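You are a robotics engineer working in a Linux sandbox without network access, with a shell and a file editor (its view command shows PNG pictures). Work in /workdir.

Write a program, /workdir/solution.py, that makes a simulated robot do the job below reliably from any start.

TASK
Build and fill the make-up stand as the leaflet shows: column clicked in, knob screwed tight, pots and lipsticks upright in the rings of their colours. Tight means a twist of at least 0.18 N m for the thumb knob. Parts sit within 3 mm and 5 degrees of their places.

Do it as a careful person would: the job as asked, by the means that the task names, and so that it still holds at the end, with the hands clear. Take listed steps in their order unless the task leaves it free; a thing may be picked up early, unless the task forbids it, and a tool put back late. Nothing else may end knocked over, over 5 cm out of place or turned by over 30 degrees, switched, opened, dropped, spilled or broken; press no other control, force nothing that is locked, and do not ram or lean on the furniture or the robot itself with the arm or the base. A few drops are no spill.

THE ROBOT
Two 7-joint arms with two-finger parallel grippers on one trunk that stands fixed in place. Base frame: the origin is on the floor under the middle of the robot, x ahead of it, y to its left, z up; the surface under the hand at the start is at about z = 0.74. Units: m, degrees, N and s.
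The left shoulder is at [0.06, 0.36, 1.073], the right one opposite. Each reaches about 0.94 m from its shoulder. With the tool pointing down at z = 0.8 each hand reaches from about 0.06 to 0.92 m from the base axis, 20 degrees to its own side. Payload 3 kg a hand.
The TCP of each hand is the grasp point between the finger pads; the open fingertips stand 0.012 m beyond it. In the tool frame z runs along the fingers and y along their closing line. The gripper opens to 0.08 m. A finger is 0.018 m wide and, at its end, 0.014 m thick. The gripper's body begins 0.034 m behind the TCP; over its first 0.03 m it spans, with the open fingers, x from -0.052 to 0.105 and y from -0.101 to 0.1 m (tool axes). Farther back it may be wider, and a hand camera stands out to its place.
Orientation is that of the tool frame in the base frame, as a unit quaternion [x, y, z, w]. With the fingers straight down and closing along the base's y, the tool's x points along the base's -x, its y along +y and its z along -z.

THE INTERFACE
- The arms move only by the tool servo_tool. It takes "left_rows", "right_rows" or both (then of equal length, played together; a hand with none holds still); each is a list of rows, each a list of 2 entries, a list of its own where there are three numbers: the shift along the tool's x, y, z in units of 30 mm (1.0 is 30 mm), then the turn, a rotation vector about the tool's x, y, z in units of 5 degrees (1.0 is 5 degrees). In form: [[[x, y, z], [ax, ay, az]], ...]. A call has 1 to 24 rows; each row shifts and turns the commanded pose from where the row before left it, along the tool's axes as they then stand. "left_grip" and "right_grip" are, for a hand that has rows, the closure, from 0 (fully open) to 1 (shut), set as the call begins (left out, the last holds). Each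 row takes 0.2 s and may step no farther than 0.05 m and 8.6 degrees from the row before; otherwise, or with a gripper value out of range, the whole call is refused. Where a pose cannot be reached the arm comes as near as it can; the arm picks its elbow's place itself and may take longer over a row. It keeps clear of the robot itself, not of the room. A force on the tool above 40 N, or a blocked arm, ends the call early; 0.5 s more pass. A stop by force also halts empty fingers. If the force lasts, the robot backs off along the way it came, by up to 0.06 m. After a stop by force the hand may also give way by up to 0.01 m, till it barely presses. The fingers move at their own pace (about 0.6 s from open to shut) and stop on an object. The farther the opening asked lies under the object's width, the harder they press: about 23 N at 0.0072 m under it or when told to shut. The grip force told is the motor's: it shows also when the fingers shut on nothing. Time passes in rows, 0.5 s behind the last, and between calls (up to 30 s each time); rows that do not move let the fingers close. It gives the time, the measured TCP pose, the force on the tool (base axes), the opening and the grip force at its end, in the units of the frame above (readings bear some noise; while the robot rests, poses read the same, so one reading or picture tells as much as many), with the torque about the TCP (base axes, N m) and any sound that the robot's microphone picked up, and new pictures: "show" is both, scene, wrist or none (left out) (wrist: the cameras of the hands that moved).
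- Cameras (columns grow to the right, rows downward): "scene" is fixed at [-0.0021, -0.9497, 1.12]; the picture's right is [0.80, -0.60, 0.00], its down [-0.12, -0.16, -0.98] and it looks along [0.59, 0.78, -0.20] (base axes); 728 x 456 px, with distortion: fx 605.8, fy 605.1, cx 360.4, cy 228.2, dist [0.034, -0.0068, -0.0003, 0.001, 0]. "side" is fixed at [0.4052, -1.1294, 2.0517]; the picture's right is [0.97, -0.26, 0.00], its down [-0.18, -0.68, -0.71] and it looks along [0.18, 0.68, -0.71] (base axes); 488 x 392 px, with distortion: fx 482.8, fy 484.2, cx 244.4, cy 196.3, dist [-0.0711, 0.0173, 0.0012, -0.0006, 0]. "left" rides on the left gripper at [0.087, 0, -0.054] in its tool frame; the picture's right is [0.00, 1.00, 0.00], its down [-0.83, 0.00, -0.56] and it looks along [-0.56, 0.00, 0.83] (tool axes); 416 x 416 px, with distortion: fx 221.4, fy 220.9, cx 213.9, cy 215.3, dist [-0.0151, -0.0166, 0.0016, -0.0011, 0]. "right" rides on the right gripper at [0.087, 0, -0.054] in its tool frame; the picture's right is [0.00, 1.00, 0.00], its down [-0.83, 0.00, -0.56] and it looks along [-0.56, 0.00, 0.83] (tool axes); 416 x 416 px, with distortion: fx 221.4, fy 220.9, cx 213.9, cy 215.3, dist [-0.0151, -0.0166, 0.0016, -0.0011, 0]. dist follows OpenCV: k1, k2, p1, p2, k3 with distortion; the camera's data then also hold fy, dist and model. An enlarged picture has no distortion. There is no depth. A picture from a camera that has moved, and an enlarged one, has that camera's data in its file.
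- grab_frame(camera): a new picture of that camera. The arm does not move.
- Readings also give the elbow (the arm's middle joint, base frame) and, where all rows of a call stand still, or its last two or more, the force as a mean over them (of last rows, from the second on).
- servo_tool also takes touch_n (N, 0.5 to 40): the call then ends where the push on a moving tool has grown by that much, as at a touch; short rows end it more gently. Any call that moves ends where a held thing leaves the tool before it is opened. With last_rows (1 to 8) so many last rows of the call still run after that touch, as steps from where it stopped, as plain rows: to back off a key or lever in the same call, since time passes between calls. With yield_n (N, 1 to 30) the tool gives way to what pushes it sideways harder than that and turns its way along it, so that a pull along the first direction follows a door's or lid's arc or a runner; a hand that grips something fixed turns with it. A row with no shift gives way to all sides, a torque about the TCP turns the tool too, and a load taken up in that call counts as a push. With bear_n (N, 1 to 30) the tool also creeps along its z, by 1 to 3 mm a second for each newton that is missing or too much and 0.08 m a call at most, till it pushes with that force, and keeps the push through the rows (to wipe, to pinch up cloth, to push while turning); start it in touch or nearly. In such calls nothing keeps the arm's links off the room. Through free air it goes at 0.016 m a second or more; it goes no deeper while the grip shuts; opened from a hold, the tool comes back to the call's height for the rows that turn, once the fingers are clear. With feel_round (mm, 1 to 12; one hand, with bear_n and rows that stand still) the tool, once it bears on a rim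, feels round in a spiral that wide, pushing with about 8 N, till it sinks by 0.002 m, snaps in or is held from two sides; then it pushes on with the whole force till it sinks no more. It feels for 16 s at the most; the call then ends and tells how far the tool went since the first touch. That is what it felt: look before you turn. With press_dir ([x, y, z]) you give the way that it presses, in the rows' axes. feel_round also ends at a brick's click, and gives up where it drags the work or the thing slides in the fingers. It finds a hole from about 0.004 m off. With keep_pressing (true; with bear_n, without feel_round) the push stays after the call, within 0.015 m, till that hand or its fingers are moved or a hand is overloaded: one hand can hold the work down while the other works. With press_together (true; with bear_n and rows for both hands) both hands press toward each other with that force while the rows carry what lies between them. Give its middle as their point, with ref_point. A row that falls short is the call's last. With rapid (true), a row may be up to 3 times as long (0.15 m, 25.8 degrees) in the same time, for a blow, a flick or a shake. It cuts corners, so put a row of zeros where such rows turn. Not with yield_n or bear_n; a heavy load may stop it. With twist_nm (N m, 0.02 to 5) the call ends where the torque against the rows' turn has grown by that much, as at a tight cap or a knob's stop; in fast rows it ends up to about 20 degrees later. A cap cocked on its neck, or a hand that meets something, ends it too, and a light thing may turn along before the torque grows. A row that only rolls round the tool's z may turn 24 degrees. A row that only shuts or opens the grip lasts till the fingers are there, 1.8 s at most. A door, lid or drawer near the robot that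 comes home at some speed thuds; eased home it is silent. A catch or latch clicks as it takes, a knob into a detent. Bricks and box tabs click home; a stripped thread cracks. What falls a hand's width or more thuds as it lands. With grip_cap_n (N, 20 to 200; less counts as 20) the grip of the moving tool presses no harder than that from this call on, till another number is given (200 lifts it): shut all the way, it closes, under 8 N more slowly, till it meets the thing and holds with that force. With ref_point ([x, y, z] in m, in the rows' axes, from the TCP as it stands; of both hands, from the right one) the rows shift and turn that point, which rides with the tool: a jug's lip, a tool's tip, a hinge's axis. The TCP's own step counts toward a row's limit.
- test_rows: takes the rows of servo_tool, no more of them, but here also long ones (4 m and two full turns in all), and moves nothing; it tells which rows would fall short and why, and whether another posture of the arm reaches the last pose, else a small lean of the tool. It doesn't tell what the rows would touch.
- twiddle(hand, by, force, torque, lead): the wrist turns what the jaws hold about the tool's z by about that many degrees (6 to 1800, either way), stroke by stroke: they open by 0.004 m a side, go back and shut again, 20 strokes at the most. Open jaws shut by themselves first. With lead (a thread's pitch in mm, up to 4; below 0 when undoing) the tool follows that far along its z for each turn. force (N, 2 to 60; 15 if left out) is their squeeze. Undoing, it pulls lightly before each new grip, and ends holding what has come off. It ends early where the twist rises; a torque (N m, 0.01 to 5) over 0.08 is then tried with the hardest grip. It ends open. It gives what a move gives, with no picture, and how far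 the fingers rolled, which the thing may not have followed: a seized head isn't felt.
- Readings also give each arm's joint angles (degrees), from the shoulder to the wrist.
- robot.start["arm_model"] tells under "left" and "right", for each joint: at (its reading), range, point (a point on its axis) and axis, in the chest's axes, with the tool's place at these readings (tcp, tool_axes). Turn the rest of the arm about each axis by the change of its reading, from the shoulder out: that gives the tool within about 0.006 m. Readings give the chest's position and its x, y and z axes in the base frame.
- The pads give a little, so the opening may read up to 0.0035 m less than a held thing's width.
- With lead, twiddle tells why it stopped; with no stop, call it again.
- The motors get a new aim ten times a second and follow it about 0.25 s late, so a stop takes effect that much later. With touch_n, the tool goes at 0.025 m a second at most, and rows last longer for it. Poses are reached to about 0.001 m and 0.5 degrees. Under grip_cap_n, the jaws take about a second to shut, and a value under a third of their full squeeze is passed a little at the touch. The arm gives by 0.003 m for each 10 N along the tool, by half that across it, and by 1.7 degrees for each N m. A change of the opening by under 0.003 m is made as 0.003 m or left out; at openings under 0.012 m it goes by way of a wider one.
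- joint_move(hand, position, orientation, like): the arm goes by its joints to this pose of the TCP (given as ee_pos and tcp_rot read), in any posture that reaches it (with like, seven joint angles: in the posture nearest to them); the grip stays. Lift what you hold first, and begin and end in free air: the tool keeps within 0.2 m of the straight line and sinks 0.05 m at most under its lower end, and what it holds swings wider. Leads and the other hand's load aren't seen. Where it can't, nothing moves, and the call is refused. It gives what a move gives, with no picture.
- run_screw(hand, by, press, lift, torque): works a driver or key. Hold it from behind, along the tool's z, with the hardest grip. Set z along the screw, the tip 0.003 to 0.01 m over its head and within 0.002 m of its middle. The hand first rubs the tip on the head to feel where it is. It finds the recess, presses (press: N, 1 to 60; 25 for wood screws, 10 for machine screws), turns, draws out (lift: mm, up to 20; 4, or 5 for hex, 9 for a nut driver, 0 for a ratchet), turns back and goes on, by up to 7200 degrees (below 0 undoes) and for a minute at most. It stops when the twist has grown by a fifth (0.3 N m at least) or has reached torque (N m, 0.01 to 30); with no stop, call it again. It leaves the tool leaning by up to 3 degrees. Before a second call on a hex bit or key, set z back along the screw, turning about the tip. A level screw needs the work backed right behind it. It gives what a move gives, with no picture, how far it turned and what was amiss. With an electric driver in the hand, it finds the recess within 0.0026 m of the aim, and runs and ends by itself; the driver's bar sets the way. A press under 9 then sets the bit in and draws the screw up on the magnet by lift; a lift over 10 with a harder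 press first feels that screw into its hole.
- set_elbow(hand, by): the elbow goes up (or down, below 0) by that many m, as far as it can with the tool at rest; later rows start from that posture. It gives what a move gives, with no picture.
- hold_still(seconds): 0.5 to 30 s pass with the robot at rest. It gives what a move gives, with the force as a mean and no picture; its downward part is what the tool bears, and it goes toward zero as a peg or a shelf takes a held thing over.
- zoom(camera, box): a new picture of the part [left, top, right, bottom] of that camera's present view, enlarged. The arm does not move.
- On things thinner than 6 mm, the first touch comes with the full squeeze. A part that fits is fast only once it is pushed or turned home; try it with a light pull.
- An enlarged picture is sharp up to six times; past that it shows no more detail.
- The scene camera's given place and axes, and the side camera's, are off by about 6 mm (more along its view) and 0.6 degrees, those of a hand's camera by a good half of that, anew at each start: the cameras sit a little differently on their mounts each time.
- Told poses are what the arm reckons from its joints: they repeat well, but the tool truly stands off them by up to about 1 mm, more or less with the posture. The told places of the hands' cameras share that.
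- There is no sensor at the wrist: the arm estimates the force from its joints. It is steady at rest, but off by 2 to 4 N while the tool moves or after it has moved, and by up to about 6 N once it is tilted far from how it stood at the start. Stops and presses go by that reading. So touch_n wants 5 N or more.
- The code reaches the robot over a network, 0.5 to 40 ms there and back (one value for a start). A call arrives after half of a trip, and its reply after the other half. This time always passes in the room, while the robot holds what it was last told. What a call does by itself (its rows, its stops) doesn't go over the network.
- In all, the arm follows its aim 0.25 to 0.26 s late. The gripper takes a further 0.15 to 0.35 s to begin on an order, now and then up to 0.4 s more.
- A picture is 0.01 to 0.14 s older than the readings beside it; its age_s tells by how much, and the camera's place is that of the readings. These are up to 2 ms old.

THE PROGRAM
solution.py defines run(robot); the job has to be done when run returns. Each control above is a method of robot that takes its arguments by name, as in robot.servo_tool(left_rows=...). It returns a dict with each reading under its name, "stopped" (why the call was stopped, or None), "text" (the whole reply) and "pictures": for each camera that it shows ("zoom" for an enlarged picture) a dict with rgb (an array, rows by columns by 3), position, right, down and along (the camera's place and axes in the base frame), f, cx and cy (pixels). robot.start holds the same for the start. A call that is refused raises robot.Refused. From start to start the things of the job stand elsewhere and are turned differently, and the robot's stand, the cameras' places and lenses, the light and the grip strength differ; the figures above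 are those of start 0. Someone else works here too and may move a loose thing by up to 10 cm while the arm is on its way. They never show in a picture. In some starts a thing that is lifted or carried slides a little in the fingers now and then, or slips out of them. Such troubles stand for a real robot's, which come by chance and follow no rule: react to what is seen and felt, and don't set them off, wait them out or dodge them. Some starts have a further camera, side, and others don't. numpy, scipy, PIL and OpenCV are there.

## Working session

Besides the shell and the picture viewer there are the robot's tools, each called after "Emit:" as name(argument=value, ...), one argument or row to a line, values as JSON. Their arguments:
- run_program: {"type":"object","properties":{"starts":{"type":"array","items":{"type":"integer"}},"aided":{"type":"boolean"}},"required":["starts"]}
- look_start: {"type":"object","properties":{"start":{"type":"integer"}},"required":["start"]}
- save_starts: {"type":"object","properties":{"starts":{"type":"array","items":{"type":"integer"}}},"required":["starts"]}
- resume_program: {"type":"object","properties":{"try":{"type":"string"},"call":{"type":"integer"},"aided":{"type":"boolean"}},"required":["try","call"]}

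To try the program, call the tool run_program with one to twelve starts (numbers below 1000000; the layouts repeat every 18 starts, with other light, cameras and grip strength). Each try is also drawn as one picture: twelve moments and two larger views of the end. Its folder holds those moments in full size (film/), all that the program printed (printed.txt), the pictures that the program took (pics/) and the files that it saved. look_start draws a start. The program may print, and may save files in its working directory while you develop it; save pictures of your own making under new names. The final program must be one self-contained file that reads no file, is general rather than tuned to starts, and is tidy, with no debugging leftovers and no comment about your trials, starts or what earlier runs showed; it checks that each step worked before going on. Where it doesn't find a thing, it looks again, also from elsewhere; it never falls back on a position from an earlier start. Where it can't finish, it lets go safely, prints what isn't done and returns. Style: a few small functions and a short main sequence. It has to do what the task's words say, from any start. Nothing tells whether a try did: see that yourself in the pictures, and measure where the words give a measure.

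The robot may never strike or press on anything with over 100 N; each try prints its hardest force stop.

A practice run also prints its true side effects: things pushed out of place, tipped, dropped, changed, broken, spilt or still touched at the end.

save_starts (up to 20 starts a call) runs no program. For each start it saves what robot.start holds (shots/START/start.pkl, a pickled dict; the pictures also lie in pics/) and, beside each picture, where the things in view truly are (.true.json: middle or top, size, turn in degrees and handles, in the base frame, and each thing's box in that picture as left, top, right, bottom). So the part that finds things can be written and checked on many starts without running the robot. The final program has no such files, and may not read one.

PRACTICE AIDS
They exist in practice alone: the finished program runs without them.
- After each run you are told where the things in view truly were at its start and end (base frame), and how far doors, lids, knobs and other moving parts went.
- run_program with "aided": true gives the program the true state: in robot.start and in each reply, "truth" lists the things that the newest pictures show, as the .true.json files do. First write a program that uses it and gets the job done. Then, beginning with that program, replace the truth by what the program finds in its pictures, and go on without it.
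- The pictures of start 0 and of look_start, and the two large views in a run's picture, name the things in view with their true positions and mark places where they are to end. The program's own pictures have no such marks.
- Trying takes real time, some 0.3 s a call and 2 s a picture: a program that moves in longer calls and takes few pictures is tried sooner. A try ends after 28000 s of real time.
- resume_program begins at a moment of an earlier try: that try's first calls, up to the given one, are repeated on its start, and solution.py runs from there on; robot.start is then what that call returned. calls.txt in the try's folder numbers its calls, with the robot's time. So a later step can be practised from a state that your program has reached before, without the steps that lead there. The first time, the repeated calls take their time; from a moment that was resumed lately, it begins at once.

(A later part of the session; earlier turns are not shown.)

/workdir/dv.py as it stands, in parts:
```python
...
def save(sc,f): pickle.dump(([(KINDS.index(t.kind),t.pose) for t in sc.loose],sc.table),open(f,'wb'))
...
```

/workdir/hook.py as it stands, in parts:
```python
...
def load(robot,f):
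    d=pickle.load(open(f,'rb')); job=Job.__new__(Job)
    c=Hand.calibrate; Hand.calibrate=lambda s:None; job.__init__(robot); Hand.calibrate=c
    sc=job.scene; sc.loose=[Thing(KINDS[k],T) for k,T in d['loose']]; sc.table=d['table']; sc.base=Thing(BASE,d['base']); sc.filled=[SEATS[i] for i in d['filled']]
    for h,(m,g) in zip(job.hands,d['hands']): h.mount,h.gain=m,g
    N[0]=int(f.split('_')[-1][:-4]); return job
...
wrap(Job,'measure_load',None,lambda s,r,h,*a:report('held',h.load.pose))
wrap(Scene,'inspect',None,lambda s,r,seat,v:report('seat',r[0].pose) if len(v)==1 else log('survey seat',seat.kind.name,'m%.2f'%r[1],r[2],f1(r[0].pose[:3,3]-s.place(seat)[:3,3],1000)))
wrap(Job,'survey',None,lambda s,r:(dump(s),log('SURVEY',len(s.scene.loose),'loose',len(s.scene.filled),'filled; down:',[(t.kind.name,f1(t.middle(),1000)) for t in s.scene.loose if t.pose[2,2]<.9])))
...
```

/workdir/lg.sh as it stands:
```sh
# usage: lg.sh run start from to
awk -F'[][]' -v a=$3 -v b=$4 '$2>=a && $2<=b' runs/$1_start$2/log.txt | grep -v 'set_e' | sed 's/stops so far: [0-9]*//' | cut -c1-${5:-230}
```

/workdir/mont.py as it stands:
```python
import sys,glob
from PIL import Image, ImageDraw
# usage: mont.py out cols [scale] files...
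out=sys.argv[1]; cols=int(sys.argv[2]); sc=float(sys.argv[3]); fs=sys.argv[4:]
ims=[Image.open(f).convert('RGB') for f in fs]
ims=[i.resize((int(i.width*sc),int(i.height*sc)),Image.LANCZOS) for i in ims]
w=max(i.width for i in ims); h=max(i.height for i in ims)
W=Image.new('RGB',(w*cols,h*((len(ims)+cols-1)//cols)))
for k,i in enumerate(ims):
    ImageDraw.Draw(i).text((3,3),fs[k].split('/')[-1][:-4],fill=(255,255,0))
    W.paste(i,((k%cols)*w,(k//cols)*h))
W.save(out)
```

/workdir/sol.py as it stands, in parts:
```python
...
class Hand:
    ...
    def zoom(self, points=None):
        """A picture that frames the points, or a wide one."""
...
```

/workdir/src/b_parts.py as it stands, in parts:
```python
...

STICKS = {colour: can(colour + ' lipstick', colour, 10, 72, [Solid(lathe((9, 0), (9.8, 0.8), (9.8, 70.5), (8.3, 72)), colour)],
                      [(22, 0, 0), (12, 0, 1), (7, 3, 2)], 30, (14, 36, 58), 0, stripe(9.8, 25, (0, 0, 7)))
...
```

```bash
cd /workdir && grep -H 'survey seat' runs/02[5-8]*/log.txt | grep -v 'm0.00' | sed 's/runs.0//;s/_start/:/;s/.log.txt:/ /;s/survey seat//;s/lipstick/l/' | paste - - | cut -c1-170
```

```text
26:177 [23]  column m1.00 False (5.5 -1.7 5.3)	27:181 [304]  divider m0.71 True (0.4 -1.1 -0.1)
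27:181 [324]  divider m0.66 True (0.3 -1.2 0.3)	27:181 [403]  divider m0.64 True (1.4 0.2 -0.6)
27:181 [403]  divider m0.65 True (-0.2 0.1 -13.9)	27:181 [403]  divider m0.66 True (0.5 -0.5 -1.0)
27:181 [425]  divider m0.63 True (0.9 -0.6 -3.4)	27:181 [425]  divider m0.56 True (0.9 1.4 -5.1)
27:181 [425]  divider m0.70 True (0.1 -1.5 -0.2)	27:181 [447]  divider m0.67 True (1.8 0.3 -0.3)
27:181 [447]  divider m0.67 True (1.5 0.6 0.1)	27:181 [447]  divider m0.59 True (0.7 -1.5 -0.2)
27:181 [467]  divider m0.65 True (1.7 0.2 -0.2)	27:181 [467]  divider m0.64 True (1.5 0.5 -1.9)
27:181 [467]  divider m0.64 True (0.6 -1.5 -1.2)	27:181 [493]  divider m0.64 True (0.4 -0.1 -9.7)
27:181 [493]  divider m0.61 True (1.2 1.2 3.1)	27:181 [493]  divider m0.66 True (0.1 -1.7 1.7)
27:181 [513]  divider m0.59 True (1.6 -0.1 -0.3)	27:181 [513]  divider m0.62 True (1.5 1.1 0.8)
27:181 [513]  divider m0.65 True (0.4 -1.5 0.6)	27:181 [535]  divider m0.63 True (1.4 0.2 -0.5)
27:181 [535]  divider m0.65 True (-0.4 -0.3 -15.2)	27:181 [535]  divider m0.68 True (0.5 -0.2 -0.9)
27:181 [559]  divider m0.62 True (0.9 -0.5 -3.0)	27:181 [559]  divider m0.59 True (0.9 0.4 -3.0)
27:181 [559]  divider m0.70 True (0.4 -1.1 -0.3)	27:181 [581]  divider m0.66 True (1.6 0.3 0.1)
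27:181 [581]  divider m0.67 True (1.5 0.5 -1.6)	27:181 [581]  divider m0.61 True (0.8 -1.1 -0.6)
27:181 [603]  divider m0.66 True (1.5 0.4 -0.4)	27:181 [603]  divider m0.67 True (-0.6 0.2 -14.3)
27:181 [603]  divider m0.68 True (0.5 -0.3 -1.3)	27:181 [627]  divider m0.61 True (1.1 -0.2 -0.8)
27:181 [627]  divider m0.60 True (1.0 1.0 -3.4)	27:181 [627]  divider m0.71 True (0.4 -1.1 -0.8)
27:181 [649]  divider m0.66 True (1.9 0.3 -0.2)	27:181 [649]  divider m0.67 True (1.6 0.9 0.2)
27:181 [649]  divider m0.60 True (0.6 -1.5 -0.0)	27:181 [671]  divider m0.63 True (1.4 0.0 0.1)
27:181 [671]  divider m0.64 True (-0.1 0.1 -14.8)	27:181 [671]  divider m0.67 True (0.7 0.1 -1.3)
27:181 [695]  divider m0.60 True (1.1 -0.2 -0.4)	27:181 [695]  divider m0.60 True (0.6 0.9 -4.4)
27:181 [695]  divider m0.70 True (0.3 -1.6 -0.9)	27:183 [272]  pink pot m0.70 True (-2.1 1.7 1.1)
27:183 [272]  green pot m0.68 True (-0.5 1.4 0.0)	27:183 [272]  pink pot m0.71 True (0.6 0.2 1.6)
27:183 [412]  divider m0.73 True (1.0 -0.3 -3.7)	27:183 [412]  divider m0.71 True (0.2 -0.7 -0.9)
27:183 [412]  divider m0.68 True (1.5 0.3 -1.1)	27:193 [549]  red l m0.85 True (2.3 -1.2 0.2)
27:193 [549]  purple l m0.86 True (1.5 0.1 -0.4)	27:193 [549]  orange l m0.88 True (-1.3 0.3 0.6)
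27:193 [549]  purple l m0.87 True (1.2 -1.1 0.3)	27:195 [25]  column m0.22 False (4.4 -0.9 5.9)
27:195 [137]  pink pot m0.65 True (0.9 1.0 2.3)	27:195 [285]  divider m0.63 True (-0.9 -1.2 2.5)
27:195 [397]  divider m0.66 True (0.5 1.1 -4.2)	27:195 [397]  divider m0.63 True (-0.2 -1.4 1.3)
27:195 [397]  divider m0.63 True (1.0 0.0 1.0)	27:195 [430]  divider m0.66 True (1.5 1.5 0.2)
27:195 [430]  divider m0.61 True (0.0 -1.7 2.3)	27:195 [430]  divider m0.66 True (2.3 0.5 -1.1)
28:200 [25]  column m0.21 False (-0.1 2.6 14.3)	28:200 [195]  pink pot m0.59 True (-0.8 0.7 -1.2)
28:200 [195]  green pot m0.58 True (-1.6 0.2 0.0)	28:203 [640]  purple l m0.77 True (-1.9 -0.1 0.2)
28:203 [640]  orange l m0.74 True (-1.3 -0.4 1.5)	28:203 [640]  purple l m0.81 True (0.2 1.3 -0.1)
28:203 [640]  orange l m0.82 True (-0.9 1.8 1.0)	28:204 [217]  pink pot m0.78 True (1.1 1.3 0.8)
28:204 [217]  pink pot m0.66 True (-0.3 0.7 0.2)	28:204 [217]  green pot m0.80 True (-3.8 -0.8 0.8)
28:204 [405]  divider m0.70 True (1.2 0.4 0.7)	28:204 [405]  divider m0.69 True (2.1 0.4 -1.9)
28:204 [405]  divider m0.64 True (0.3 -1.8 -1.3)	28:204 [429]  divider m0.72 True (1.7 0.1 0.8)
28:204 [429]  divider m0.67 True (1.4 1.0 -2.3)	28:204 [429]  divider m0.68 True (-0.2 -1.9 -1.5)
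28:206 [366]  divider m0.73 True (2.2 -0.6 0.1)	28:206 [415]  divider m0.64 True (1.9 -0.6 -1.6)
28:206 [451]  divider m0.78 True (1.7 -0.6 -2.5)	28:206 [578]  divider m0.75 True (2.3 -0.7 0.2)
28:206 [578]  divider m0.75 True (0.7 1.0 -4.0)	28:206 [578]  divider m0.67 True (-0.1 1.1 0.2)
28:206 [616]  divider m0.64 True (1.9 0.2 -1.3)	28:206 [616]  divider m0.64 True (1.1 0.6 -2.6)
28:206 [616]  divider m0.56 True (0.5 1.4 -1.6)	28:206 [638]  divider m0.68 True (2.2 -0.8 -0.5)
28:206 [638]  divider m0.65 True (2.1 0.1 -2.1)	28:206 [638]  divider m0.58 True (0.0 1.4 -1.1)
28:206 [672]  divider m0.77 True (2.3 -1.0 1.0)	28:206 [672]  divider m0.76 True (0.6 0.1 -4.0)
28:206 [672]  divider m0.64 True (-0.4 1.4 0.6)	28:209 [267]  pink pot m0.75 True (-0.6 -0.7 1.2)
28:209 [267]  pink pot m0.67 True (-0.6 0.2 -0.6)	28:209 [267]  green pot m0.68 True (3.1 -1.9 -0.4)
28:212 [250]  pink pot m0.61 True (-0.8 -0.1 -18.6)	28:212 [250]  pink pot m0.72 True (-3.4 1.0 1.5)
28:215 [552]  red l m0.88 True (0.3 2.0 0.3)	28:215 [552]  purple l m0.79 True (-0.3 0.1 0.6)
28:215 [668]  red l m0.89 True (1.3 0.8 0.5)	28:215 [668]  purple l m0.83 True (-0.4 0.4 0.5)
28:215 [668]  orange l m0.75 True (-1.0 -1.0 2.3)	28:215 [668]  red l m0.74 True (0.2 -0.1 0.5)
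28:215 [668]  orange l m0.92 True (0.5 -0.4 0.7)	28:215 [703]  red l m0.82 True (1.2 0.3 0.1)
28:215 [703]  purple l m0.85 True (-1.7 1.6 0.7)	28:215 [703]  orange l m0.83 True (0.4 -0.2 0.4)
28:215 [703]  red l m0.78 True (-1.6 0.0 0.3)	28:215 [703]  orange l m0.89 True (1.0 -0.9 0.6)
28:215 [740]  red l m0.86 True (2.0 0.6 0.2)	28:215 [740]  purple l m0.75 True (-1.6 0.3 0.2)
28:215 [740]  orange l m0.54 True (0.6 -0.4 1.8)	28:215 [740]  red l m0.80 True (2.2 0.0 1.6)
28:215 [740]  orange l m0.90 True (0.8 -1.5 0.5)	28:215 [775]  red l m0.89 True (1.2 0.8 0.0)
28:215 [775]  purple l m0.88 True (-0.3 0.5 0.0)	28:215 [775]  orange l m0.76 True (-0.8 -1.1 1.6)
28:215 [775]  red l m0.83 True (-0.2 2.0 0.0)	28:215 [775]  orange l m0.91 True (0.8 -0.5 0.2)
28:215 [810]  red l m0.84 True (1.0 -0.5 0.0)	28:215 [810]  purple l m0.84 True (-1.5 2.0 0.4)
28:215 [810]  orange l m0.88 True (0.7 0.1 0.6)	28:215 [810]  red l m0.78 True (-1.6 0.2 0.6)
28:215 [810]  orange l m0.89 True (0.9 -1.1 0.4)	28:215 [847]  red l m0.88 True (1.4 1.3 0.4)
28:215 [847]  purple l m0.74 True (-1.5 -0.1 0.7)	28:215 [847]  orange l m0.52 True (0.3 -0.0 1.8)
28:215 [847]  red l m0.78 True (2.3 0.2 1.8)	28:215 [847]  orange l m0.89 True (1.1 -1.5 0.8)
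28:215 [882]  red l m0.89 True (1.5 0.7 0.4)	28:215 [882]  purple l m0.87 True (-0.5 0.5 0.3)
28:215 [882]  orange l m0.78 True (-0.2 -0.6 1.7)	28:215 [882]  red l m0.83 True (0.3 2.2 0.4)
28:215 [882]  orange l m0.92 True (1.0 -0.3 0.5)	28:215 [917]  red l m0.81 True (1.2 -0.3 -0.1)
28:215 [917]  purple l m0.86 True (-1.7 1.9 0.5)	28:215 [917]  orange l m0.88 True (0.5 -0.1 0.4)
28:215 [917]  red l m0.78 True (-0.9 0.4 0.3)	28:215 [917]  orange l m0.91 True (1.0 -0.8 0.2)
28:215 [954]  red l m0.88 True (2.0 0.4 0.6)	28:215 [954]  purple l m0.74 True (-1.7 0.0 0.7)
28:215 [954]  orange l m0.55 True (0.6 -0.1 1.9)	28:215 [954]  red l m0.79 True (2.2 -0.0 1.7)
28:215 [954]  orange l m0.91 True (0.8 -1.6 0.7)	28:215 [989]  red l m0.89 True (1.5 0.8 0.2)
28:215 [989]  purple l m0.89 True (-0.7 1.7 0.2)	28:215 [989]  orange l m0.77 True (-0.0 -0.6 1.5)
28:215 [989]  red l m0.85 True (0.4 2.3 0.4)	28:215 [989]  orange l m0.90 True (0.9 -0.1 0.4)
28:215 [1024]  red l m0.85 True (1.3 0.9 0.2)	28:215 [1024]  purple l m0.87 True (-1.6 1.9 0.6)
28:215 [1024]  orange l m0.83 True (0.4 -0.3 0.5)	28:215 [1024]  red l m0.78 True (-1.5 0.1 0.3)
28:215 [1024]  orange l m0.89 True (0.9 -1.0 0.5)	28:215 [1061]  red l m0.90 True (2.1 0.3 0.2)
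28:215 [1061]  purple l m0.78 True (-2.3 0.0 0.4)	28:215 [1061]  orange l m0.57 True (0.7 -0.2 1.4)
28:215 [1061]  red l m0.78 True (2.2 0.1 1.2)	28:215 [1061]  orange l m0.91 True (0.8 -1.7 0.6)
28:215 [1096]  red l m0.87 True (1.4 0.7 0.3)	28:215 [1096]  purple l m0.86 True (-0.5 1.2 0.3)
28:215 [1096]  orange l m0.76 True (-0.5 -1.0 1.9)	28:215 [1096]  red l m0.82 True (0.4 2.4 0.6)
28:215 [1096]  orange l m0.91 True (0.8 -0.2 0.6)	28:215 [1131]  red l m0.82 True (1.5 -0.5 -0.5)
28:215 [1131]  purple l m0.83 True (-1.0 1.8 -0.0)	28:215 [1131]  orange l m0.87 True (0.7 0.3 0.1)
28:215 [1131]  red l m0.75 True (-1.6 0.4 0.0)	28:215 [1131]  orange l m0.90 True (1.2 -1.0 -0.2)
28:215 [1168]  red l m0.89 True (2.0 0.4 0.6)	28:215 [1168]  purple l m0.73 True (-1.8 0.5 0.7)
28:215 [1168]  orange l m0.56 True (0.4 0.2 1.5)	28:215 [1168]  red l m0.79 True (1.9 0.1 1.5)
28:215 [1168]  orange l m0.90 True (0.6 -1.8 0.9)	28:215 [1203]  red l m0.88 True (1.3 0.7 0.1)
28:215 [1203]  purple l m0.87 True (-0.5 0.6 -0.1)	28:215 [1203]  orange l m0.78 True (0.1 -0.5 1.3)
28:215 [1203]  red l m0.85 True (0.0 2.1 0.4)	28:215 [1203]  orange l m0.92 True (0.7 -0.4 0.4)
28:215 [1238]  red l m0.82 True (1.3 0.4 -0.2)	28:215 [1238]  purple l m0.84 True (-1.5 1.9 0.2)
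28:215 [1238]  orange l m0.88 True (0.5 -0.0 0.2)	28:215 [1238]  red l m0.77 True (-1.8 0.2 0.1)
28:215 [1238]  orange l m0.91 True (1.0 -0.8 0.1)	28:215 [1275]  red l m0.91 True (1.0 1.7 0.6)
28:215 [1275]  purple l m0.74 True (-1.6 0.3 0.5)	28:215 [1275]  orange l m0.54 True (0.5 0.1 1.7)
28:215 [1275]  red l m0.78 True (2.1 0.2 1.5)	28:215 [1275]  orange l m0.90 True (0.8 -1.5 0.8)
28:215 [1310]  red l m0.89 True (1.4 0.9 0.1)	28:215 [1310]  purple l m0.88 True (-0.6 0.6 0.1)
28:215 [1310]  orange l m0.77 True (-0.5 -1.0 1.7)	28:215 [1310]  red l m0.84 True (0.0 1.8 0.3)
28:215 [1310]  orange l m0.92 True (0.7 -0.3 0.4)	28:215 [1345]  red l m0.85 True (1.2 0.5 0.2)
28:215 [1345]  purple l m0.85 True (-1.8 2.1 0.7)	28:215 [1345]  orange l m0.88 True (0.3 -0.2 0.4)
28:215 [1345]  red l m0.79 True (-1.5 0.4 0.4)	28:215 [1345]  orange l m0.90 True (1.0 -0.8 0.6)
28:215 [1371]  red l m0.87 True (1.3 1.2 0.6)	28:215 [1371]  purple l m0.75 True (-1.8 0.2 1.0)
28:215 [1371]  orange l m0.56 True (0.5 0.1 1.8)	28:215 [1371]  red l m0.79 True (2.1 0.1 1.4)
28:215 [1371]  orange l m0.90 True (0.9 -1.5 0.8)	28:215 [1406]  red l m0.88 True (1.4 0.7 0.5)
28:215 [1406]  purple l m0.88 True (-0.7 0.3 0.5)	28:215 [1406]  orange l m0.77 True (-0.3 -0.8 2.0)
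28:215 [1406]  red l m0.82 True (-0.4 1.5 0.7)	28:215 [1406]  orange l m0.92 True (0.9 -0.4 0.6)
28:215 [1441]  red l m0.82 True (1.0 -0.1 0.1)	28:215 [1441]  purple l m0.89 True (-1.6 2.0 0.5)
28:215 [1441]  orange l m0.81 True (0.3 -0.4 0.3)	28:215 [1441]  red l m0.78 True (-1.3 -0.1 0.2)
28:215 [1441]  orange l m0.88 True (1.0 -0.8 0.4)	28:215 [1478]  red l m0.89 True (1.6 0.8 0.4)
28:215 [1478]  purple l m0.77 True (-1.1 0.9 0.5)	28:215 [1478]  orange l m0.58 True (0.5 0.1 1.5)
28:215 [1478]  red l m0.79 True (2.0 -0.0 1.5)	28:215 [1478]  orange l m0.90 True (1.1 -1.6 0.9)
28:215 [1513]  red l m0.87 True (1.2 0.8 0.1)	28:215 [1513]  purple l m0.87 True (-0.9 1.4 -0.0)
28:215 [1513]  orange l m0.77 True (-0.2 -0.8 1.4)	28:215 [1513]  red l m0.86 True (0.1 2.2 0.3)
28:215 [1513]  orange l m0.91 True (0.8 -0.3 0.4)	28:215 [1548]  red l m0.83 True (0.8 0.3 0.1)
28:215 [1548]  purple l m0.87 True (-1.9 2.1 0.6)	28:215 [1548]  orange l m0.80 True (0.1 -0.5 0.4)
28:215 [1548]  red l m0.77 True (-1.7 0.0 0.3)	28:215 [1548]  orange l m0.90 True (0.6 -0.7 0.4)
28:215 [1585]  red l m0.91 True (0.5 2.1 0.6)	28:215 [1585]  purple l m0.73 True (-1.2 0.9 0.9)
28:215 [1585]  orange l m0.55 True (0.3 0.2 1.7)	28:215 [1585]  red l m0.78 True (2.1 0.1 1.7)
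28:215 [1585]  orange l m0.90 True (1.0 -1.4 0.8)	28:215 [1620]  red l m0.88 True (1.2 0.8 0.2)
28:215 [1620]  purple l m0.81 True (-0.3 1.8 0.1)	28:215 [1620]  orange l m0.76 True (-0.2 -0.4 1.7)
28:215 [1620]  red l m0.83 True (-0.3 1.5 0.3)	28:215 [1620]  orange l m0.91 True (0.8 -0.0 0.4)
28:215 [1655]  red l m0.80 True (0.8 -0.4 -0.2)	28:215 [1655]  purple l m0.87 True (-1.7 1.9 0.2)
28:215 [1655]  orange l m0.88 True (0.1 -0.3 0.2)	28:215 [1655]  red l m0.78 True (-1.7 0.0 0.3)
28:215 [1655]  orange l m0.92 True (0.7 -0.6 0.2)	28:215 [1692]  red l m0.90 True (1.1 1.7 0.5)
28:215 [1692]  purple l m0.74 True (-1.8 0.1 0.4)	28:215 [1692]  orange l m0.55 True (0.8 -0.1 1.5)
28:215 [1692]  red l m0.78 True (2.2 -0.1 1.5)	28:215 [1692]  orange l m0.90 True (0.8 -1.6 0.7)
28:215 [1727]  red l m0.89 True (1.4 0.7 0.3)	28:215 [1727]  purple l m0.90 True (-0.7 1.9 0.3)
28:215 [1727]  orange l m0.78 True (-0.2 -0.6 1.7)	28:215 [1727]  red l m0.85 True (0.6 2.3 0.6)
28:215 [1727]  orange l m0.92 True (0.6 -0.2 0.6)	28:215 [1762]  red l m0.84 True (1.0 0.4 -0.3)
28:215 [1762]  purple l m0.84 True (-1.6 2.0 0.2)	28:215 [1762]  orange l m0.88 True (0.5 0.1 0.1)
28:215 [1762]  red l m0.78 True (-1.5 0.2 -0.0)	28:215 [1762]  orange l m0.92 True (1.2 -0.7 0.1)
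28:215 [1799]  red l m0.91 True (2.0 0.5 0.3)	28:215 [1799]  purple l m0.73 True (-1.6 0.1 0.3)
28:215 [1799]  orange l m0.52 True (0.6 -0.0 1.8)	28:215 [1799]  red l m0.79 True (2.3 0.1 1.4)
28:215 [1799]  orange l m0.91 True (0.8 -1.4 0.5)	28:215 [1834]  red l m0.87 True (1.3 0.7 0.5)
28:215 [1834]  purple l m0.89 True (-0.6 1.3 0.5)	28:215 [1834]  orange l m0.76 True (-0.4 -0.4 2.0)
28:215 [1834]  red l m0.84 True (0.0 2.3 0.6)	28:215 [1834]  orange l m0.91 True (0.8 -0.0 0.6)
28:215 [1869]  red l m0.80 True (1.2 0.1 -0.4)	28:215 [1869]  purple l m0.87 True (-1.5 2.0 -0.1)
28:215 [1869]  orange l m0.88 True (0.4 0.2 -0.2)	28:215 [1869]  red l m0.77 True (-1.5 0.3 -0.1)
28:215 [1869]  orange l m0.91 True (1.0 -0.9 0.0)	28:215 [1906]  red l m0.90 True (2.0 0.6 0.7)
28:215 [1906]  purple l m0.76 True (-1.1 0.5 0.8)	28:215 [1906]  orange l m0.51 True (0.7 -0.4 2.1)
28:215 [1906]  red l m0.79 True (2.1 0.1 1.5)	28:215 [1906]  orange l m0.90 True (0.8 -1.5 0.7)
28:215 [1941]  red l m0.88 True (1.3 0.7 0.2)	28:215 [1941]  purple l m0.85 True (-0.4 0.9 0.1)
28:215 [1941]  orange l m0.77 True (0.1 -0.4 1.5)	28:215 [1941]  red l m0.83 True (-0.0 2.2 0.4)
28:215 [1941]  orange l m0.92 True (0.9 -0.1 0.4)	28:215 [1976]  red l m0.83 True (0.4 -0.6 0.2)
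28:215 [1976]  purple l m0.89 True (-1.6 2.1 0.6)	28:215 [1976]  orange l m0.87 True (0.3 -0.1 0.4)
28:215 [1976]  red l m0.77 True (-1.6 0.2 0.4)	28:215 [1976]  orange l m0.92 True (1.0 -0.9 0.5)
28:215 [2013]  red l m0.89 True (2.0 0.4 0.6)	28:215 [2013]  purple l m0.75 True (-1.5 0.4 0.7)
28:215 [2013]  orange l m0.56 True (0.7 -0.2 2.1)	28:215 [2013]  red l m0.79 True (2.4 -0.0 1.7)
28:215 [2013]  orange l m0.91 True (0.9 -1.6 0.9)	28:215 [2048]  red l m0.88 True (1.3 0.8 0.4)
28:215 [2048]  purple l m0.87 True (-0.6 2.0 0.3)	28:215 [2048]  orange l m0.78 True (-0.2 -0.3 1.7)
28:215 [2048]  red l m0.83 True (-0.2 1.9 0.5)	28:215 [2048]  orange l m0.90 True (0.7 -0.3 0.7)
28:215 [2083]  red l m0.81 True (1.1 0.1 -0.1)	28:215 [2083]  purple l m0.86 True (-2.0 2.1 0.3)
28:215 [2083]  orange l m0.81 True (0.1 -0.2 0.2)	28:215 [2083]  red l m0.77 True (-1.7 0.1 0.2)
28:215 [2083]  orange l m0.91 True (1.0 -0.8 0.3)	28:215 [2120]  red l m0.91 True (1.9 0.6 0.4)
28:215 [2120]  purple l m0.76 True (-2.2 -0.1 0.7)	28:215 [2120]  orange l m0.56 True (0.7 0.2 2.0)
28:215 [2120]  red l m0.74 True (2.1 -0.0 1.4)	28:215 [2120]  orange l m0.89 True (0.9 -1.5 0.5)
28:215 [2155]  red l m0.89 True (1.2 0.9 0.2)	28:215 [2155]  purple l m0.88 True (-0.3 2.0 0.2)
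28:215 [2155]  orange l m0.76 True (0.0 -0.0 1.6)	28:215 [2155]  red l m0.86 True (0.2 2.0 0.3)
28:215 [2155]  orange l m0.91 True (0.7 0.2 0.5)	28:215 [2190]  red l m0.83 True (0.7 -0.0 -0.1)
28:215 [2190]  purple l m0.89 True (-0.8 2.0 0.4)	28:215 [2190]  orange l m0.88 True (0.1 -0.3 0.3)
28:215 [2190]  red l m0.77 True (-1.8 0.2 0.2)	28:215 [2190]  orange l m0.92 True (0.8 -0.9 0.2)
28:215 [2216]  red l m0.89 True (0.1 2.2 0.5)	28:215 [2216]  purple l m0.74 True (-1.7 0.8 0.4)
28:215 [2216]  orange l m0.57 True (0.4 0.3 1.5)	28:215 [2216]  red l m0.77 True (2.1 0.2 1.2)
28:215 [2216]  orange l m0.91 True (0.7 -0.7 0.8)	28:215 [2251]  red l m0.87 True (1.1 0.7 0.1)
28:215 [2251]  purple l m0.89 True (-1.0 1.4 0.0)	28:215 [2251]  orange l m0.78 True (-0.0 -0.3 1.3)
28:215 [2251]  red l m0.85 True (0.1 2.0 0.4)	28:215 [2251]  orange l m0.93 True (0.5 -0.7 0.3)
28:218 [24]  column m0.28 False (2.8 1.6 10.5)	28:218 [222]  green pot m0.76 True (-2.0 -1.7 0.1)
28:218 [384]  divider m0.68 True (-0.1 -1.6 2.3)	28:218 [500]  divider m0.74 True (1.5 0.4 0.1)
28:218 [500]  divider m0.72 True (1.6 0.2 0.2)	28:218 [500]  divider m0.63 True (-0.3 1.2 -0.1)
28:218 [500]  divider m0.66 True (0.9 -1.7 -0.4)	28:221 [329]  divider m0.68 True (0.7 -0.2 -2.0)
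28:221 [414]  divider m0.68 True (-0.3 -1.4 -4.5)	28:221 [414]  divider m0.68 True (1.4 -0.2 1.3)
28:221 [414]  divider m0.63 True (0.8 -1.0 -1.1)	28:221 [447]  divider m0.76 True (-0.3 -0.8 -3.3)
28:221 [447]  divider m0.66 True (1.8 -0.5 1.6)	28:221 [447]  divider m0.65 True (0.7 -0.9 -5.0)
28:221 [482]  divider m0.76 True (-1.3 -1.1 -3.9)	28:221 [482]  divider m0.64 True (0.7 -0.5 -3.3)
28:221 [482]  divider m0.59 True (0.8 -1.3 -1.2)	28:221 [515]  divider m0.70 True (-0.2 -1.3 -3.8)
28:221 [515]  divider m0.65 True (1.6 0.0 -0.2)	28:221 [515]  divider m0.62 True (0.8 -1.1 -1.4)
28:227 [219]  pink pot m0.75 True (0.1 0.5 0.5)	28:227 [219]  green pot m0.68 True (-1.1 -4.2 2.2)
```

```bash
cd /workdir && sh lg.sh 028 221 30 110 190 | grep -v 'survey seat'| head -24; echo; sh lg.sh 028 221 283 420 190 | grep -v 'survey seat' | grep -v '^\[[0-9]*\]    '
```

```text
[31] lower 0.2 (-0.1 -0.3) Fz 2
[37] fit base m0.87 (-0.1 -1.7 -0.8) (-0.0 0.0 -0.7) at (649.4 -0.6 759.3) 
[37] GRASP column left cost 4.0 tilt 45 dir 7 cam 7 reach 0.704 at (856.1 176.9 759.2)
[39]    joint r  (573.6 -55.0 994.0) F (0.5 -0.4 1.7) w14.8  
[46] fit column m0.59 (-0.5 0.2 0.1) (0.0 -0.0 -0.4) at (935.1 187.2 757.2) 
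[48]    servo l touch=7 (855.7 178.2 773.6) F (0.8 -0.5 -0.1) w46.1 the arm was blocked the left forearm leant on something, up to 20 N
[48] lower 14.3 (0.2 0.5) Fz -0
[48] TROUBLE something is in the way to the column elbow y 0.385
[76] SURVEY 20 loose 0 filled; down: [('column', '(878.7 179.7 757.0)')]
[76] GRASP column left cost 5.5 tilt 48 dir 7 cam 7 reach 0.704 at (855.2 176.9 760.4)
[81] fit column m0.65 (-1.7 0.5 0.1) (0.0 -0.0 0.1) at (934.7 187.0 757.1) 
[83]    servo l touch=7 (855.6 177.5 774.3) F (1.4 0.4 -1.3) w46.1  the left forearm leant on something, up to 30 N
[84]    servo l touch=7 (858.3 177.5 775.7) F (0.8 2.4 -2.4) w46.1 the arm was blocked (forearm on something outside) the left forearm leant on something, up to 46 N hardest press of base, t
[84] lower 15.2 (4.8 0.2) Fz -2
[84] TROUBLE something is in the way to the column elbow y 0.385
[85]    servo l  (858.1 177.3 775.6) F (0.8 2.4 -2.3) w46.1  the left forearm leant on something, up to 7 N hardest press of base, trunk or arm so far: 46 N
[86]    servo l left_=0.27375000000000005 (857.9 176.9 775.1) F (0.5 2.3 -1.2) w58.0  the left forearm leant on something, up to 8 N hardest press of base, trunk or arm so far: 46 N
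[87]    servo l  (857.9 177.0 775.2) F (0.5 2.3 -1.2) w58.0  the left forearm leant on something, up to 7 N hardest press of base, trunk or arm so far: 46 N
[88]    servo l  (857.5 177.2 853.9) F (-0.1 1.4 -2.7) w58.0  the left forearm leant on something, up to 7 N hardest press of base, trunk or arm so far: 46 N
[89]    servo r  (450.5 -458.7 1079.6) F (-0.5 -1.1 0.5) w80.0  hardest press of base, trunk or arm so far: 46 N
[90]    servo l left_=0.0 (857.6 177.1 853.9) F (-0.3 1.2 -2.5) w80.0  hardest press of base, trunk or arm so far: 46 N
[91]    servo l  (799.3 128.2 995.4) F (1.3 0.8 -1.0) w80.0  hardest press of base, trunk or arm so far: 46 N
[92]    servo l  (732.0 74.9 997.9) F (-0.8 3.0 0.2) w80.0  hardest press of base, trunk or arm so far: 46 N
[93]    servo l  (679.7 30.0 1050.8) F (0.4 0.1 -2.5) w80.0  hardest press of base, trunk or arm so far: 46 N

[283] fit base m0.73 (0.1 0.3 -0.1) (-0.0 0.0 0.1) at (645.5 6.5 758.5) 
[283] seat divider m0.77 (0.3 -0.3 0.7) (-0.4 -0.7 0.0) at (604.0 37.1 759.3) 
[283] GRASP divider left cost 1.2 tilt 15 dir 0 cam -180 reach 0.477 at (660.4 435.9 803.0)
[287] fit divider m0.71 (-0.0 0.2 0.0) (0.0 -0.0 -0.1) at (660.4 436.1 747.0) 
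[290] lower -0.2 (0.3 -0.1) Fz -3
[294] DROP divider (671.0 161.7 899.1)
[296] TROUBLE the divider has slipped out of the fingers elbow y 0.406
[329] SURVEY 14 loose 6 filled; down: [('divider', '(729.5 202.0 742.1)')]
[329] GRASP divider left cost 2.7 tilt 15 dir 0 cam -180 reach 0.473 at (661.5 319.4 810.1)
[332] fit divider m0.70 (-1.7 0.4 0.0) (-0.0 -0.0 -0.0) at (659.8 319.8 747.1) 
[335] lower 0.1 (0.2 0.4) Fz -2
[340] fit base m0.61 (0.8 1.3 0.2) (-0.0 0.0 0.2) at (647.1 6.4 758.7) 
[344] held divider m0.49 (0.1 -0.6 0.7) (0.2 -0.0 0.4)  
[345] fit base m0.59 (0.0 0.2 -0.1) (-0.0 0.0 -0.1) at (647.1 6.7 758.6) 
[353] lower -0.5 (0.5 1.2) Fz -0
[357] fit base m0.64 (-0.2 -0.3 -0.8) (-0.0 -0.0 -0.1) at (647.0 6.4 757.9) 
[357] seat divider m0.76 (0.0 0.4 1.9) (0.0 -0.6 0.0) at (678.3 48.3 760.1) 
[357] GRASP divider left cost 3.4 tilt 15 dir -0 cam 180 reach 0.485 at (667.5 266.4 810.1)
[363] fit divider m0.58 (-1.4 0.0 -0.0) (0.0 0.0 -0.1) at (666.1 266.4 747.1) 
[366] lower 0.6 (-0.7 0.5) Fz -3
[370] fit base m0.79 (-0.9 -2.1 0.4) (-0.0 -0.0 0.3) at (646.1 4.3 758.3) 
[374] held divider m0.66 (0.2 -0.4 2.1) (-0.3 0.1 0.0)  
[375] fit base m0.78 (-0.0 -0.0 -0.1) (-0.0 -0.0 0.0) at (646.1 4.2 758.2) 
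[382] lower 1.1 (-0.5 -1.7) Fz -1
[386] fit base m0.73 (-0.0 0.1 -0.3) (-0.0 -0.0 0.0) at (646.1 4.3 757.9) 
[386] seat divider m0.79 (0.0 0.6 4.7) (0.7 0.1 0.0) at (615.0 -36.9 762.1) 
[386] TROUBLE the divider is not in its seat elbow y 0.406
[414] SURVEY 12 loose 8 filled; down: [('divider', '(730.0 201.4 742.0)')]
[414] GRASP divider left cost 17.8 tilt 0 dir -108 cam 79 reach 0.611 at (730.0 201.4 753.5)
[418] failed divider m0.36 (26.8 -44.1 -0.1) (0.0 -0.0 95.2) at (722.5 164.2 742.0) #9 (m0 0.22)
[418] TROUBLE the divider is not where it was elbow y 0.406
```

```bash
cd /workdir && sh lg.sh 028 218 440 472 190 | grep -v 'survey seat' | tail -6;  sh lg.sh 028 218 524 606 250 | grep -v 'survey seat' | tail -32
```

```text
[459] held divider m0.58 (0.3 0.0 -0.1) (0.1 0.1 -0.1)  
[460] fit base m0.80 (0.1 0.1 0.2) (-0.0 0.0 -0.2) at (649.4 16.5 758.0) 
[468] lower 0.1 (0.7 0.0) Fz 7
[472] fit base m0.80 (0.2 0.3 -0.2) (-0.0 0.0 0.0) at (649.6 16.8 757.9) 
[472] seat divider m0.61 (-0.2 -1.1 5.9) (-0.5 -0.1 -0.0) at (692.8 -12.9 764.0) 
[472] TROUBLE the divider is not in its seat elbow y 0.400
[524] GRASP knob left cost 0.0 tilt 0 dir -162 cam -135 reach 0.657 at (798.0 350.4 773.0)
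[527]    joint l  (650.0 15.8 993.8) F (-1.0 0.2 1.1) w43.7  
[530] fit knob m0.62 (0.0 2.0 -0.0) (-0.0 0.0 0.0) at (798.1 352.4 747.0) 
[533] lower -0.8 (-0.4 0.4) Fz 1
[536] DROP knob (751.7 248.4 874.0)
[537]    servo l left_=0.5700000000000001 (746.7 236.7 885.6) F (-0.3 2.0 0.4) w34.3  heard: thud
[538] TROUBLE the knob has slipped out of the fingers elbow y 0.400
[564] SURVEY 10 loose 10 filled; down: []
[564] GRASP knob left cost 3.0 tilt 0 dir -120 cam 180 reach 0.616 at (737.5 202.7 765.9)
[568] fit knob m0.58 (8.4 21.3 15.1) (75.1 65.4 -75.1) at (745.8 224.0 755.0) #13 (m0 0.22)
[568] GRASP knob left cost 11.9 tilt 30 dir 82 cam 82 reach 0.648 at (742.0 196.3 760.2)
[572] fit knob m0.60 (-0.0 2.0 0.0) (0.0 -0.0 2.3) at (745.8 226.0 755.0) 
[575] lower -1.0 (0.2 0.4) Fz 0
[581] lower 0.3 (0.5 -0.4) Fz 3
[584] GRASP knob left cost 3.0 tilt 0 dir 30 cam -150 reach 0.504 at (620.0 200.0 766.0)
[587]    joint l  (616.8 200.9 1024.5) F (-2.6 -0.8 -0.2) w41.0  
[588] TROUBLE the left hand did not get there elbow y 0.400
[593]    joint l  (616.2 201.1 1010.5) F (-2.5 0.8 0.8) w79.9  
[594] TROUBLE the left hand did not get there elbow y 0.400
[599]    joint l  (616.5 201.3 1015.8) F (-3.1 0.1 0.5) w79.9  
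[600] TROUBLE the left hand did not get there elbow y 0.400
[604]    joint l  (615.7 202.0 1020.9) F (-2.8 -0.2 -0.3) w79.9  
[605] TROUBLE the left hand did not get there elbow y 0.400
```

```bash
cd /workdir && grep -H 'leant' runs/02[0-8]*/log.txt | sed 's/runs.0//;s/_start/:/;s/.log.txt:/ /' | sed 's/F ([^)]*)//; s/hardest.*//' | awk '{k=$1; if (c[k]++<3) print}' | cut -c1-200; grep -h 'leant\|lean' runs/028_start221/calls.txt | head -3; ls runs/028_start221/film
```

```text
23:152 [238]    servo l  (636.0 449.7 938.7)  w16.1 the arm was blocked the left forearm leant on something, up to 28 N stops so far: 1
23:152 [239]    servo l  (636.0 449.7 938.5)  w16.1  the left forearm leant on something, up to 14 N stops so far: 1
23:152 [240]    servo l left_=0.6487499999999999 (635.2 448.7 938.3)  w28.1 the arm was blocked (forearm on something outside) the left forearm leant on something, up to 33 N stops so far: 2
26:168 [42]    servo l  (891.1 225.1 789.1)  w0.0  the left forearm leant on something, up to 17 N
26:168 [43]    servo l  (890.1 228.5 862.5)  w0.0  the left forearm leant on something, up to 15 N
27:186 [42]    servo l  (897.4 228.4 788.8)  w0.0 the arm was blocked the left forearm leant on something, up to 20 N stops so far: 1
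27:186 [581]    servo l  (657.0 132.9 875.6)  w28.8 the arm was blocked the left forearm leant on something, up to 35 N stops so far: 2
27:186 [582]    servo l  (657.9 134.3 876.4)  w28.8  the left forearm leant on something, up to 31 N stops so far: 2
28:203 [43]    servo l touch=7 (859.2 176.6 774.9)  w45.9  the left forearm leant on something, up to 33 N 
28:203 [44]    servo l touch=7 (861.5 176.2 776.9)  w45.9 the arm was blocked (forearm on something outside) the left forearm leant on something, up to 46 N 
28:203 [45]    servo l  (861.4 176.5 776.8)  w45.9  the left forearm leant on something, up to 11 N 
28:204 [44]    servo l  (895.4 227.1 789.3)  w0.0 the arm was blocked (hand on something outside) the left forearm leant on something, up to 18 N
28:221 [48]    servo l touch=7 (855.7 178.2 773.6)  w46.1 the arm was blocked the left forearm leant on something, up to 20 N
28:221 [83]    servo l touch=7 (855.6 177.5 774.3)  w46.1  the left forearm leant on something, up to 30 N
28:221 [84]    servo l touch=7 (858.3 177.5 775.7)  w46.1 the arm was blocked (forearm on something outside) the left forearm leant on something, up to 46 N 
00_0s.png
01_25s.png
02_78s.png
03_117s.png
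04_171s.png
05_212s.png
06_297s.png
07_368s.png
08_464s.png
09_642s.png
10_798s.png
11_934s.png
```

```bash
cd /workdir && sed -n 44,49p runs/028_start221/calls.txt | cut -c1-300; sh lg.sh 028 204 20 50 200 | grep -v 'survey seat'; ls -d runs/*start{5,23,149,6,114,132} 2>/dev/null; python3 - <<'E'
import pickle
d=pickle.load(open('/workdir/shots/0/start.pkl','rb'))
import numpy as np
np.set_printoptions(suppress=True,precision=4,linewidth=160)
m=d['arm_model']['left']
print(m if not isinstance(m,dict) else {k:v for k,v in m.items()})
E
```

```text
44 95.3 s servo_tool
45 98.6 s servo_tool
46 98.6 s zoom
47 99.8 s servo_tool
48 102.8 s servo_tool
49 103.5 s servo_tool
[24] SURVEY 20 loose 0 filled; down: [('column', '(931.1 232.0 757.0)')]
[24] GRASP base left cost 0.0 tilt 0 dir -4 cam 113 reach 0.603 at (620.2 -33.8 780.6)
[28] fit base m0.85 (0.1 1.8 0.1) (-0.0 -0.0 0.4) at (706.7 4.9 758.7) 
[31] lower -0.5 (-0.2 0.2) Fz -1
[37] fit base m0.81 (-0.8 -0.6 0.4) (0.0 0.0 -0.4) at (646.3 -0.1 758.7) 
[37] NUDGE column
[41] fit column m0.57 (-1.2 1.2 0.1) (-0.0 -0.0 0.7) at (975.7 268.9 757.1) 
[43] lower 0.2 (0.6 0.4) Fz 5
[44]    servo l  (895.4 227.1 789.3) F (1.8 -1.7 -1.9) w0.0 the arm was blocked (hand on something outside) the left forearm leant on something, up to 18 N
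runs/006_start5
runs/006_start6
runs/011_start23
runs/012_start23
runs/013_start23
runs/014_start23
runs/015_start23
runs/016_start23
runs/017_start23
runs/018_start114
runs/020_start132
runs/023_start149
{'at': [0.09, -0.66, -0.31, 131.77, -0.01, 48.94, -0.23], 'range': [[-164.0, 164.0], [-99.0, 99.0], [-164.0, 164.0], [6.0, 174.0], [-164.0, 164.0], [-33.0, 179.0], [-209.0, 119.0]], 'point': [[0.06, 0.36, 0.0], [0.06, 0.36, 0.0], [0.0563, 0.36, 0.316], [0.1388, 0.3603, 0.3169], [0.4824, 0.3616, 0.1266], [0.4824, 0.3616, 0.1266], [0.5703, 0.362, 0.0196]], 'axis': [[0.0, 0.0, -1.0], [0.0016, 1.0, 0.0], [0.0116, 0.0, -0.9999], [-0.0039, 1.0, -0.0001], [-0.7535, -0.0029, 0.6575], [-0.0037, 1.0, 0.0001], [0.0008, -0.0001, 1.0]], 'slides': [False, False, False, False, False, False, False], 'tcp': [0.5702, 0.362, -0.0804], 'tool_axes': [[-1.0, 0.0003, 0.0008], [0.0003, 1.0, 0.0001], [-0.0008, 0.0001, -1.0]]}
```

```bash
cd /workdir && cat > solution.py <<'E'
from PIL import Image
def run(robot):
    s=robot.start
    print({k:s[k] for k in s if k.startswith(('left','right')) and ('joint' in k or 'elbow' in k or 'pos' in k or 'rot' in k)}); print(s['text'][-400:])
    for c in ('scene','side'):
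        try: Image.fromarray(robot.grab_frame(camera=c)['pictures'][c]['rgb']).save('g_%s.png'%c)
        except Exception as e: print(e)
    Image.fromarray(robot.zoom(camera='scene',box=[150,100,550,360])['pictures']['zoom']['rgb']).save('g_z.png')
E
```

```text
(no output)
```

Emit:
resume_program(
  try="028_start221",
  call=48,
)

```text
start 221: the program ran to its end; ended at 103 s after 3 calls; force stops 0; side effects: none; picture: runs/029_start221/film.png
truly, at the start (base frame, m): stand base middle [0.71, 0.037, 0.759], turned -48.0 degrees; pink balm pot middle [0.816, -0.195, 0.765], turned -20.0 degrees; green balm pot middle [0.904, -0.259, 0.758], turned -1.0 degrees; pink balm pot middle [0.819, -0.342, 0.765], turned -146.0 degrees; green balm pot middle [0.578, -0.249, 0.758], turned 153.0 degrees; bamboo divider middle [0.662, 0.437, 0.782], turned 0.0 degrees; bamboo divider middle [0.662, 0.379, 0.782], turned 0.0 degrees; bamboo divider middle [0.662, 0.321, 0.782], turned 0.0 degrees; bamboo divider middle [0.662, 0.263, 0.782], turned 0.0 degrees; upper deck middle [0.798, 0.398, 0.762], turned -90.0 degrees; red-cased lipstick middle [0.645, -0.227, 0.783], turned -41.0 degrees; purple-cased lipstick middle [0.66, -0.297, 0.783], turned 10.0 degrees; orange-cased lipstick middle [0.815, -0.286, 0.783], turned -27.0 degrees; red-cased lipstick middle [0.765, -0.264, 0.783], turned 145.0 degrees; purple-cased lipstick middle [0.627, -0.365, 0.783], turned 139.0 degrees; orange-cased lipstick middle [0.76, -0.306, 0.783], turned 69.0 degrees
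truly, at the end (base frame, m): stand base middle [0.648, 0.001, 0.759], turned -34.0 degrees; pink balm pot middle [0.816, -0.195, 0.765], turned -20.0 degrees; green balm pot middle [0.904, -0.259, 0.758], turned -1.0 degrees; pink balm pot middle [0.819, -0.342, 0.765], turned -146.0 degrees; green balm pot middle [0.578, -0.249, 0.758], turned 153.0 degrees; bamboo divider middle [0.662, 0.437, 0.782], turned 0.0 degrees; bamboo divider middle [0.662, 0.379, 0.782], turned 0.0 degrees; bamboo divider middle [0.662, 0.321, 0.782], turned 0.0 degrees; bamboo divider middle [0.662, 0.263, 0.782], turned 0.0 degrees; upper deck middle [0.798, 0.398, 0.762], turned -90.0 degrees; red-cased lipstick middle [0.645, -0.227, 0.783], turned -41.0 degrees; purple-cased lipstick middle [0.66, -0.297, 0.783], turned 10.0 degrees; orange-cased lipstick middle [0.815, -0.286, 0.783], turned -27.0 degrees; red-cased lipstick middle [0.765, -0.264, 0.783], turned 145.0 degrees; purple-cased lipstick middle [0.627, -0.365, 0.783], turned 139.0 degrees; orange-cased lipstick middle [0.76, -0.306, 0.783], turned 69.0 degrees
{'left_ee_pos': [0.8555, 0.1783, 0.7734], 'left_tcp_rot': [0.923, 0.054, 0.381, -0.023], 'left_joint angles': [13.6, 64.8, -5.8, 70.2, -75.2, 9.1, -88.5], 'left_elbow': [0.3741, 0.2929, 1.1331], 'right_ee_pos': [0.4506, -0.459, 1.0796], 'right_tcp_rot': [0.0, 1.0, 0.0, -0.001], 'right_joint angles': [-2.6, -26.2, -10.8, 143.6, -5.4, 62.4, -9.8], 'right_elbow': [-0.0072, -0.372, 1.392], "left joints allow a turn about the tool's z of": [120.0, -310.0]}
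6.2, -10.8, 143.6, -5.4, 62.4, -9.8]
right_elbow: [-0.0072, -0.372, 1.392]
left joints allow a turn about the tool's z of: [120.0, -310.0]
the left forearm leant on something, up to 20 N
chest position: [-0.0, 0.0001, 1.0732]
chest axes: [[1.0, 0.0, 0.0], [0.0, 1.0, 0.0], [0.0, 0.0, 1.0]]
stops so far: 1
stopped in row 13 (left hand): the arm was blocked; the commanded pose is now the measured one
```

```bash
cd /workdir && ls runs/029_start221; python3 mont.py v/a.png 2 1 runs/029_start221/g_z.png runs/029_start221/g_s*.png
```

```text
calls.txt
film
film.png
g_scene.png
g_side.png
g_z.png
pics
printed.txt
solution.py
```

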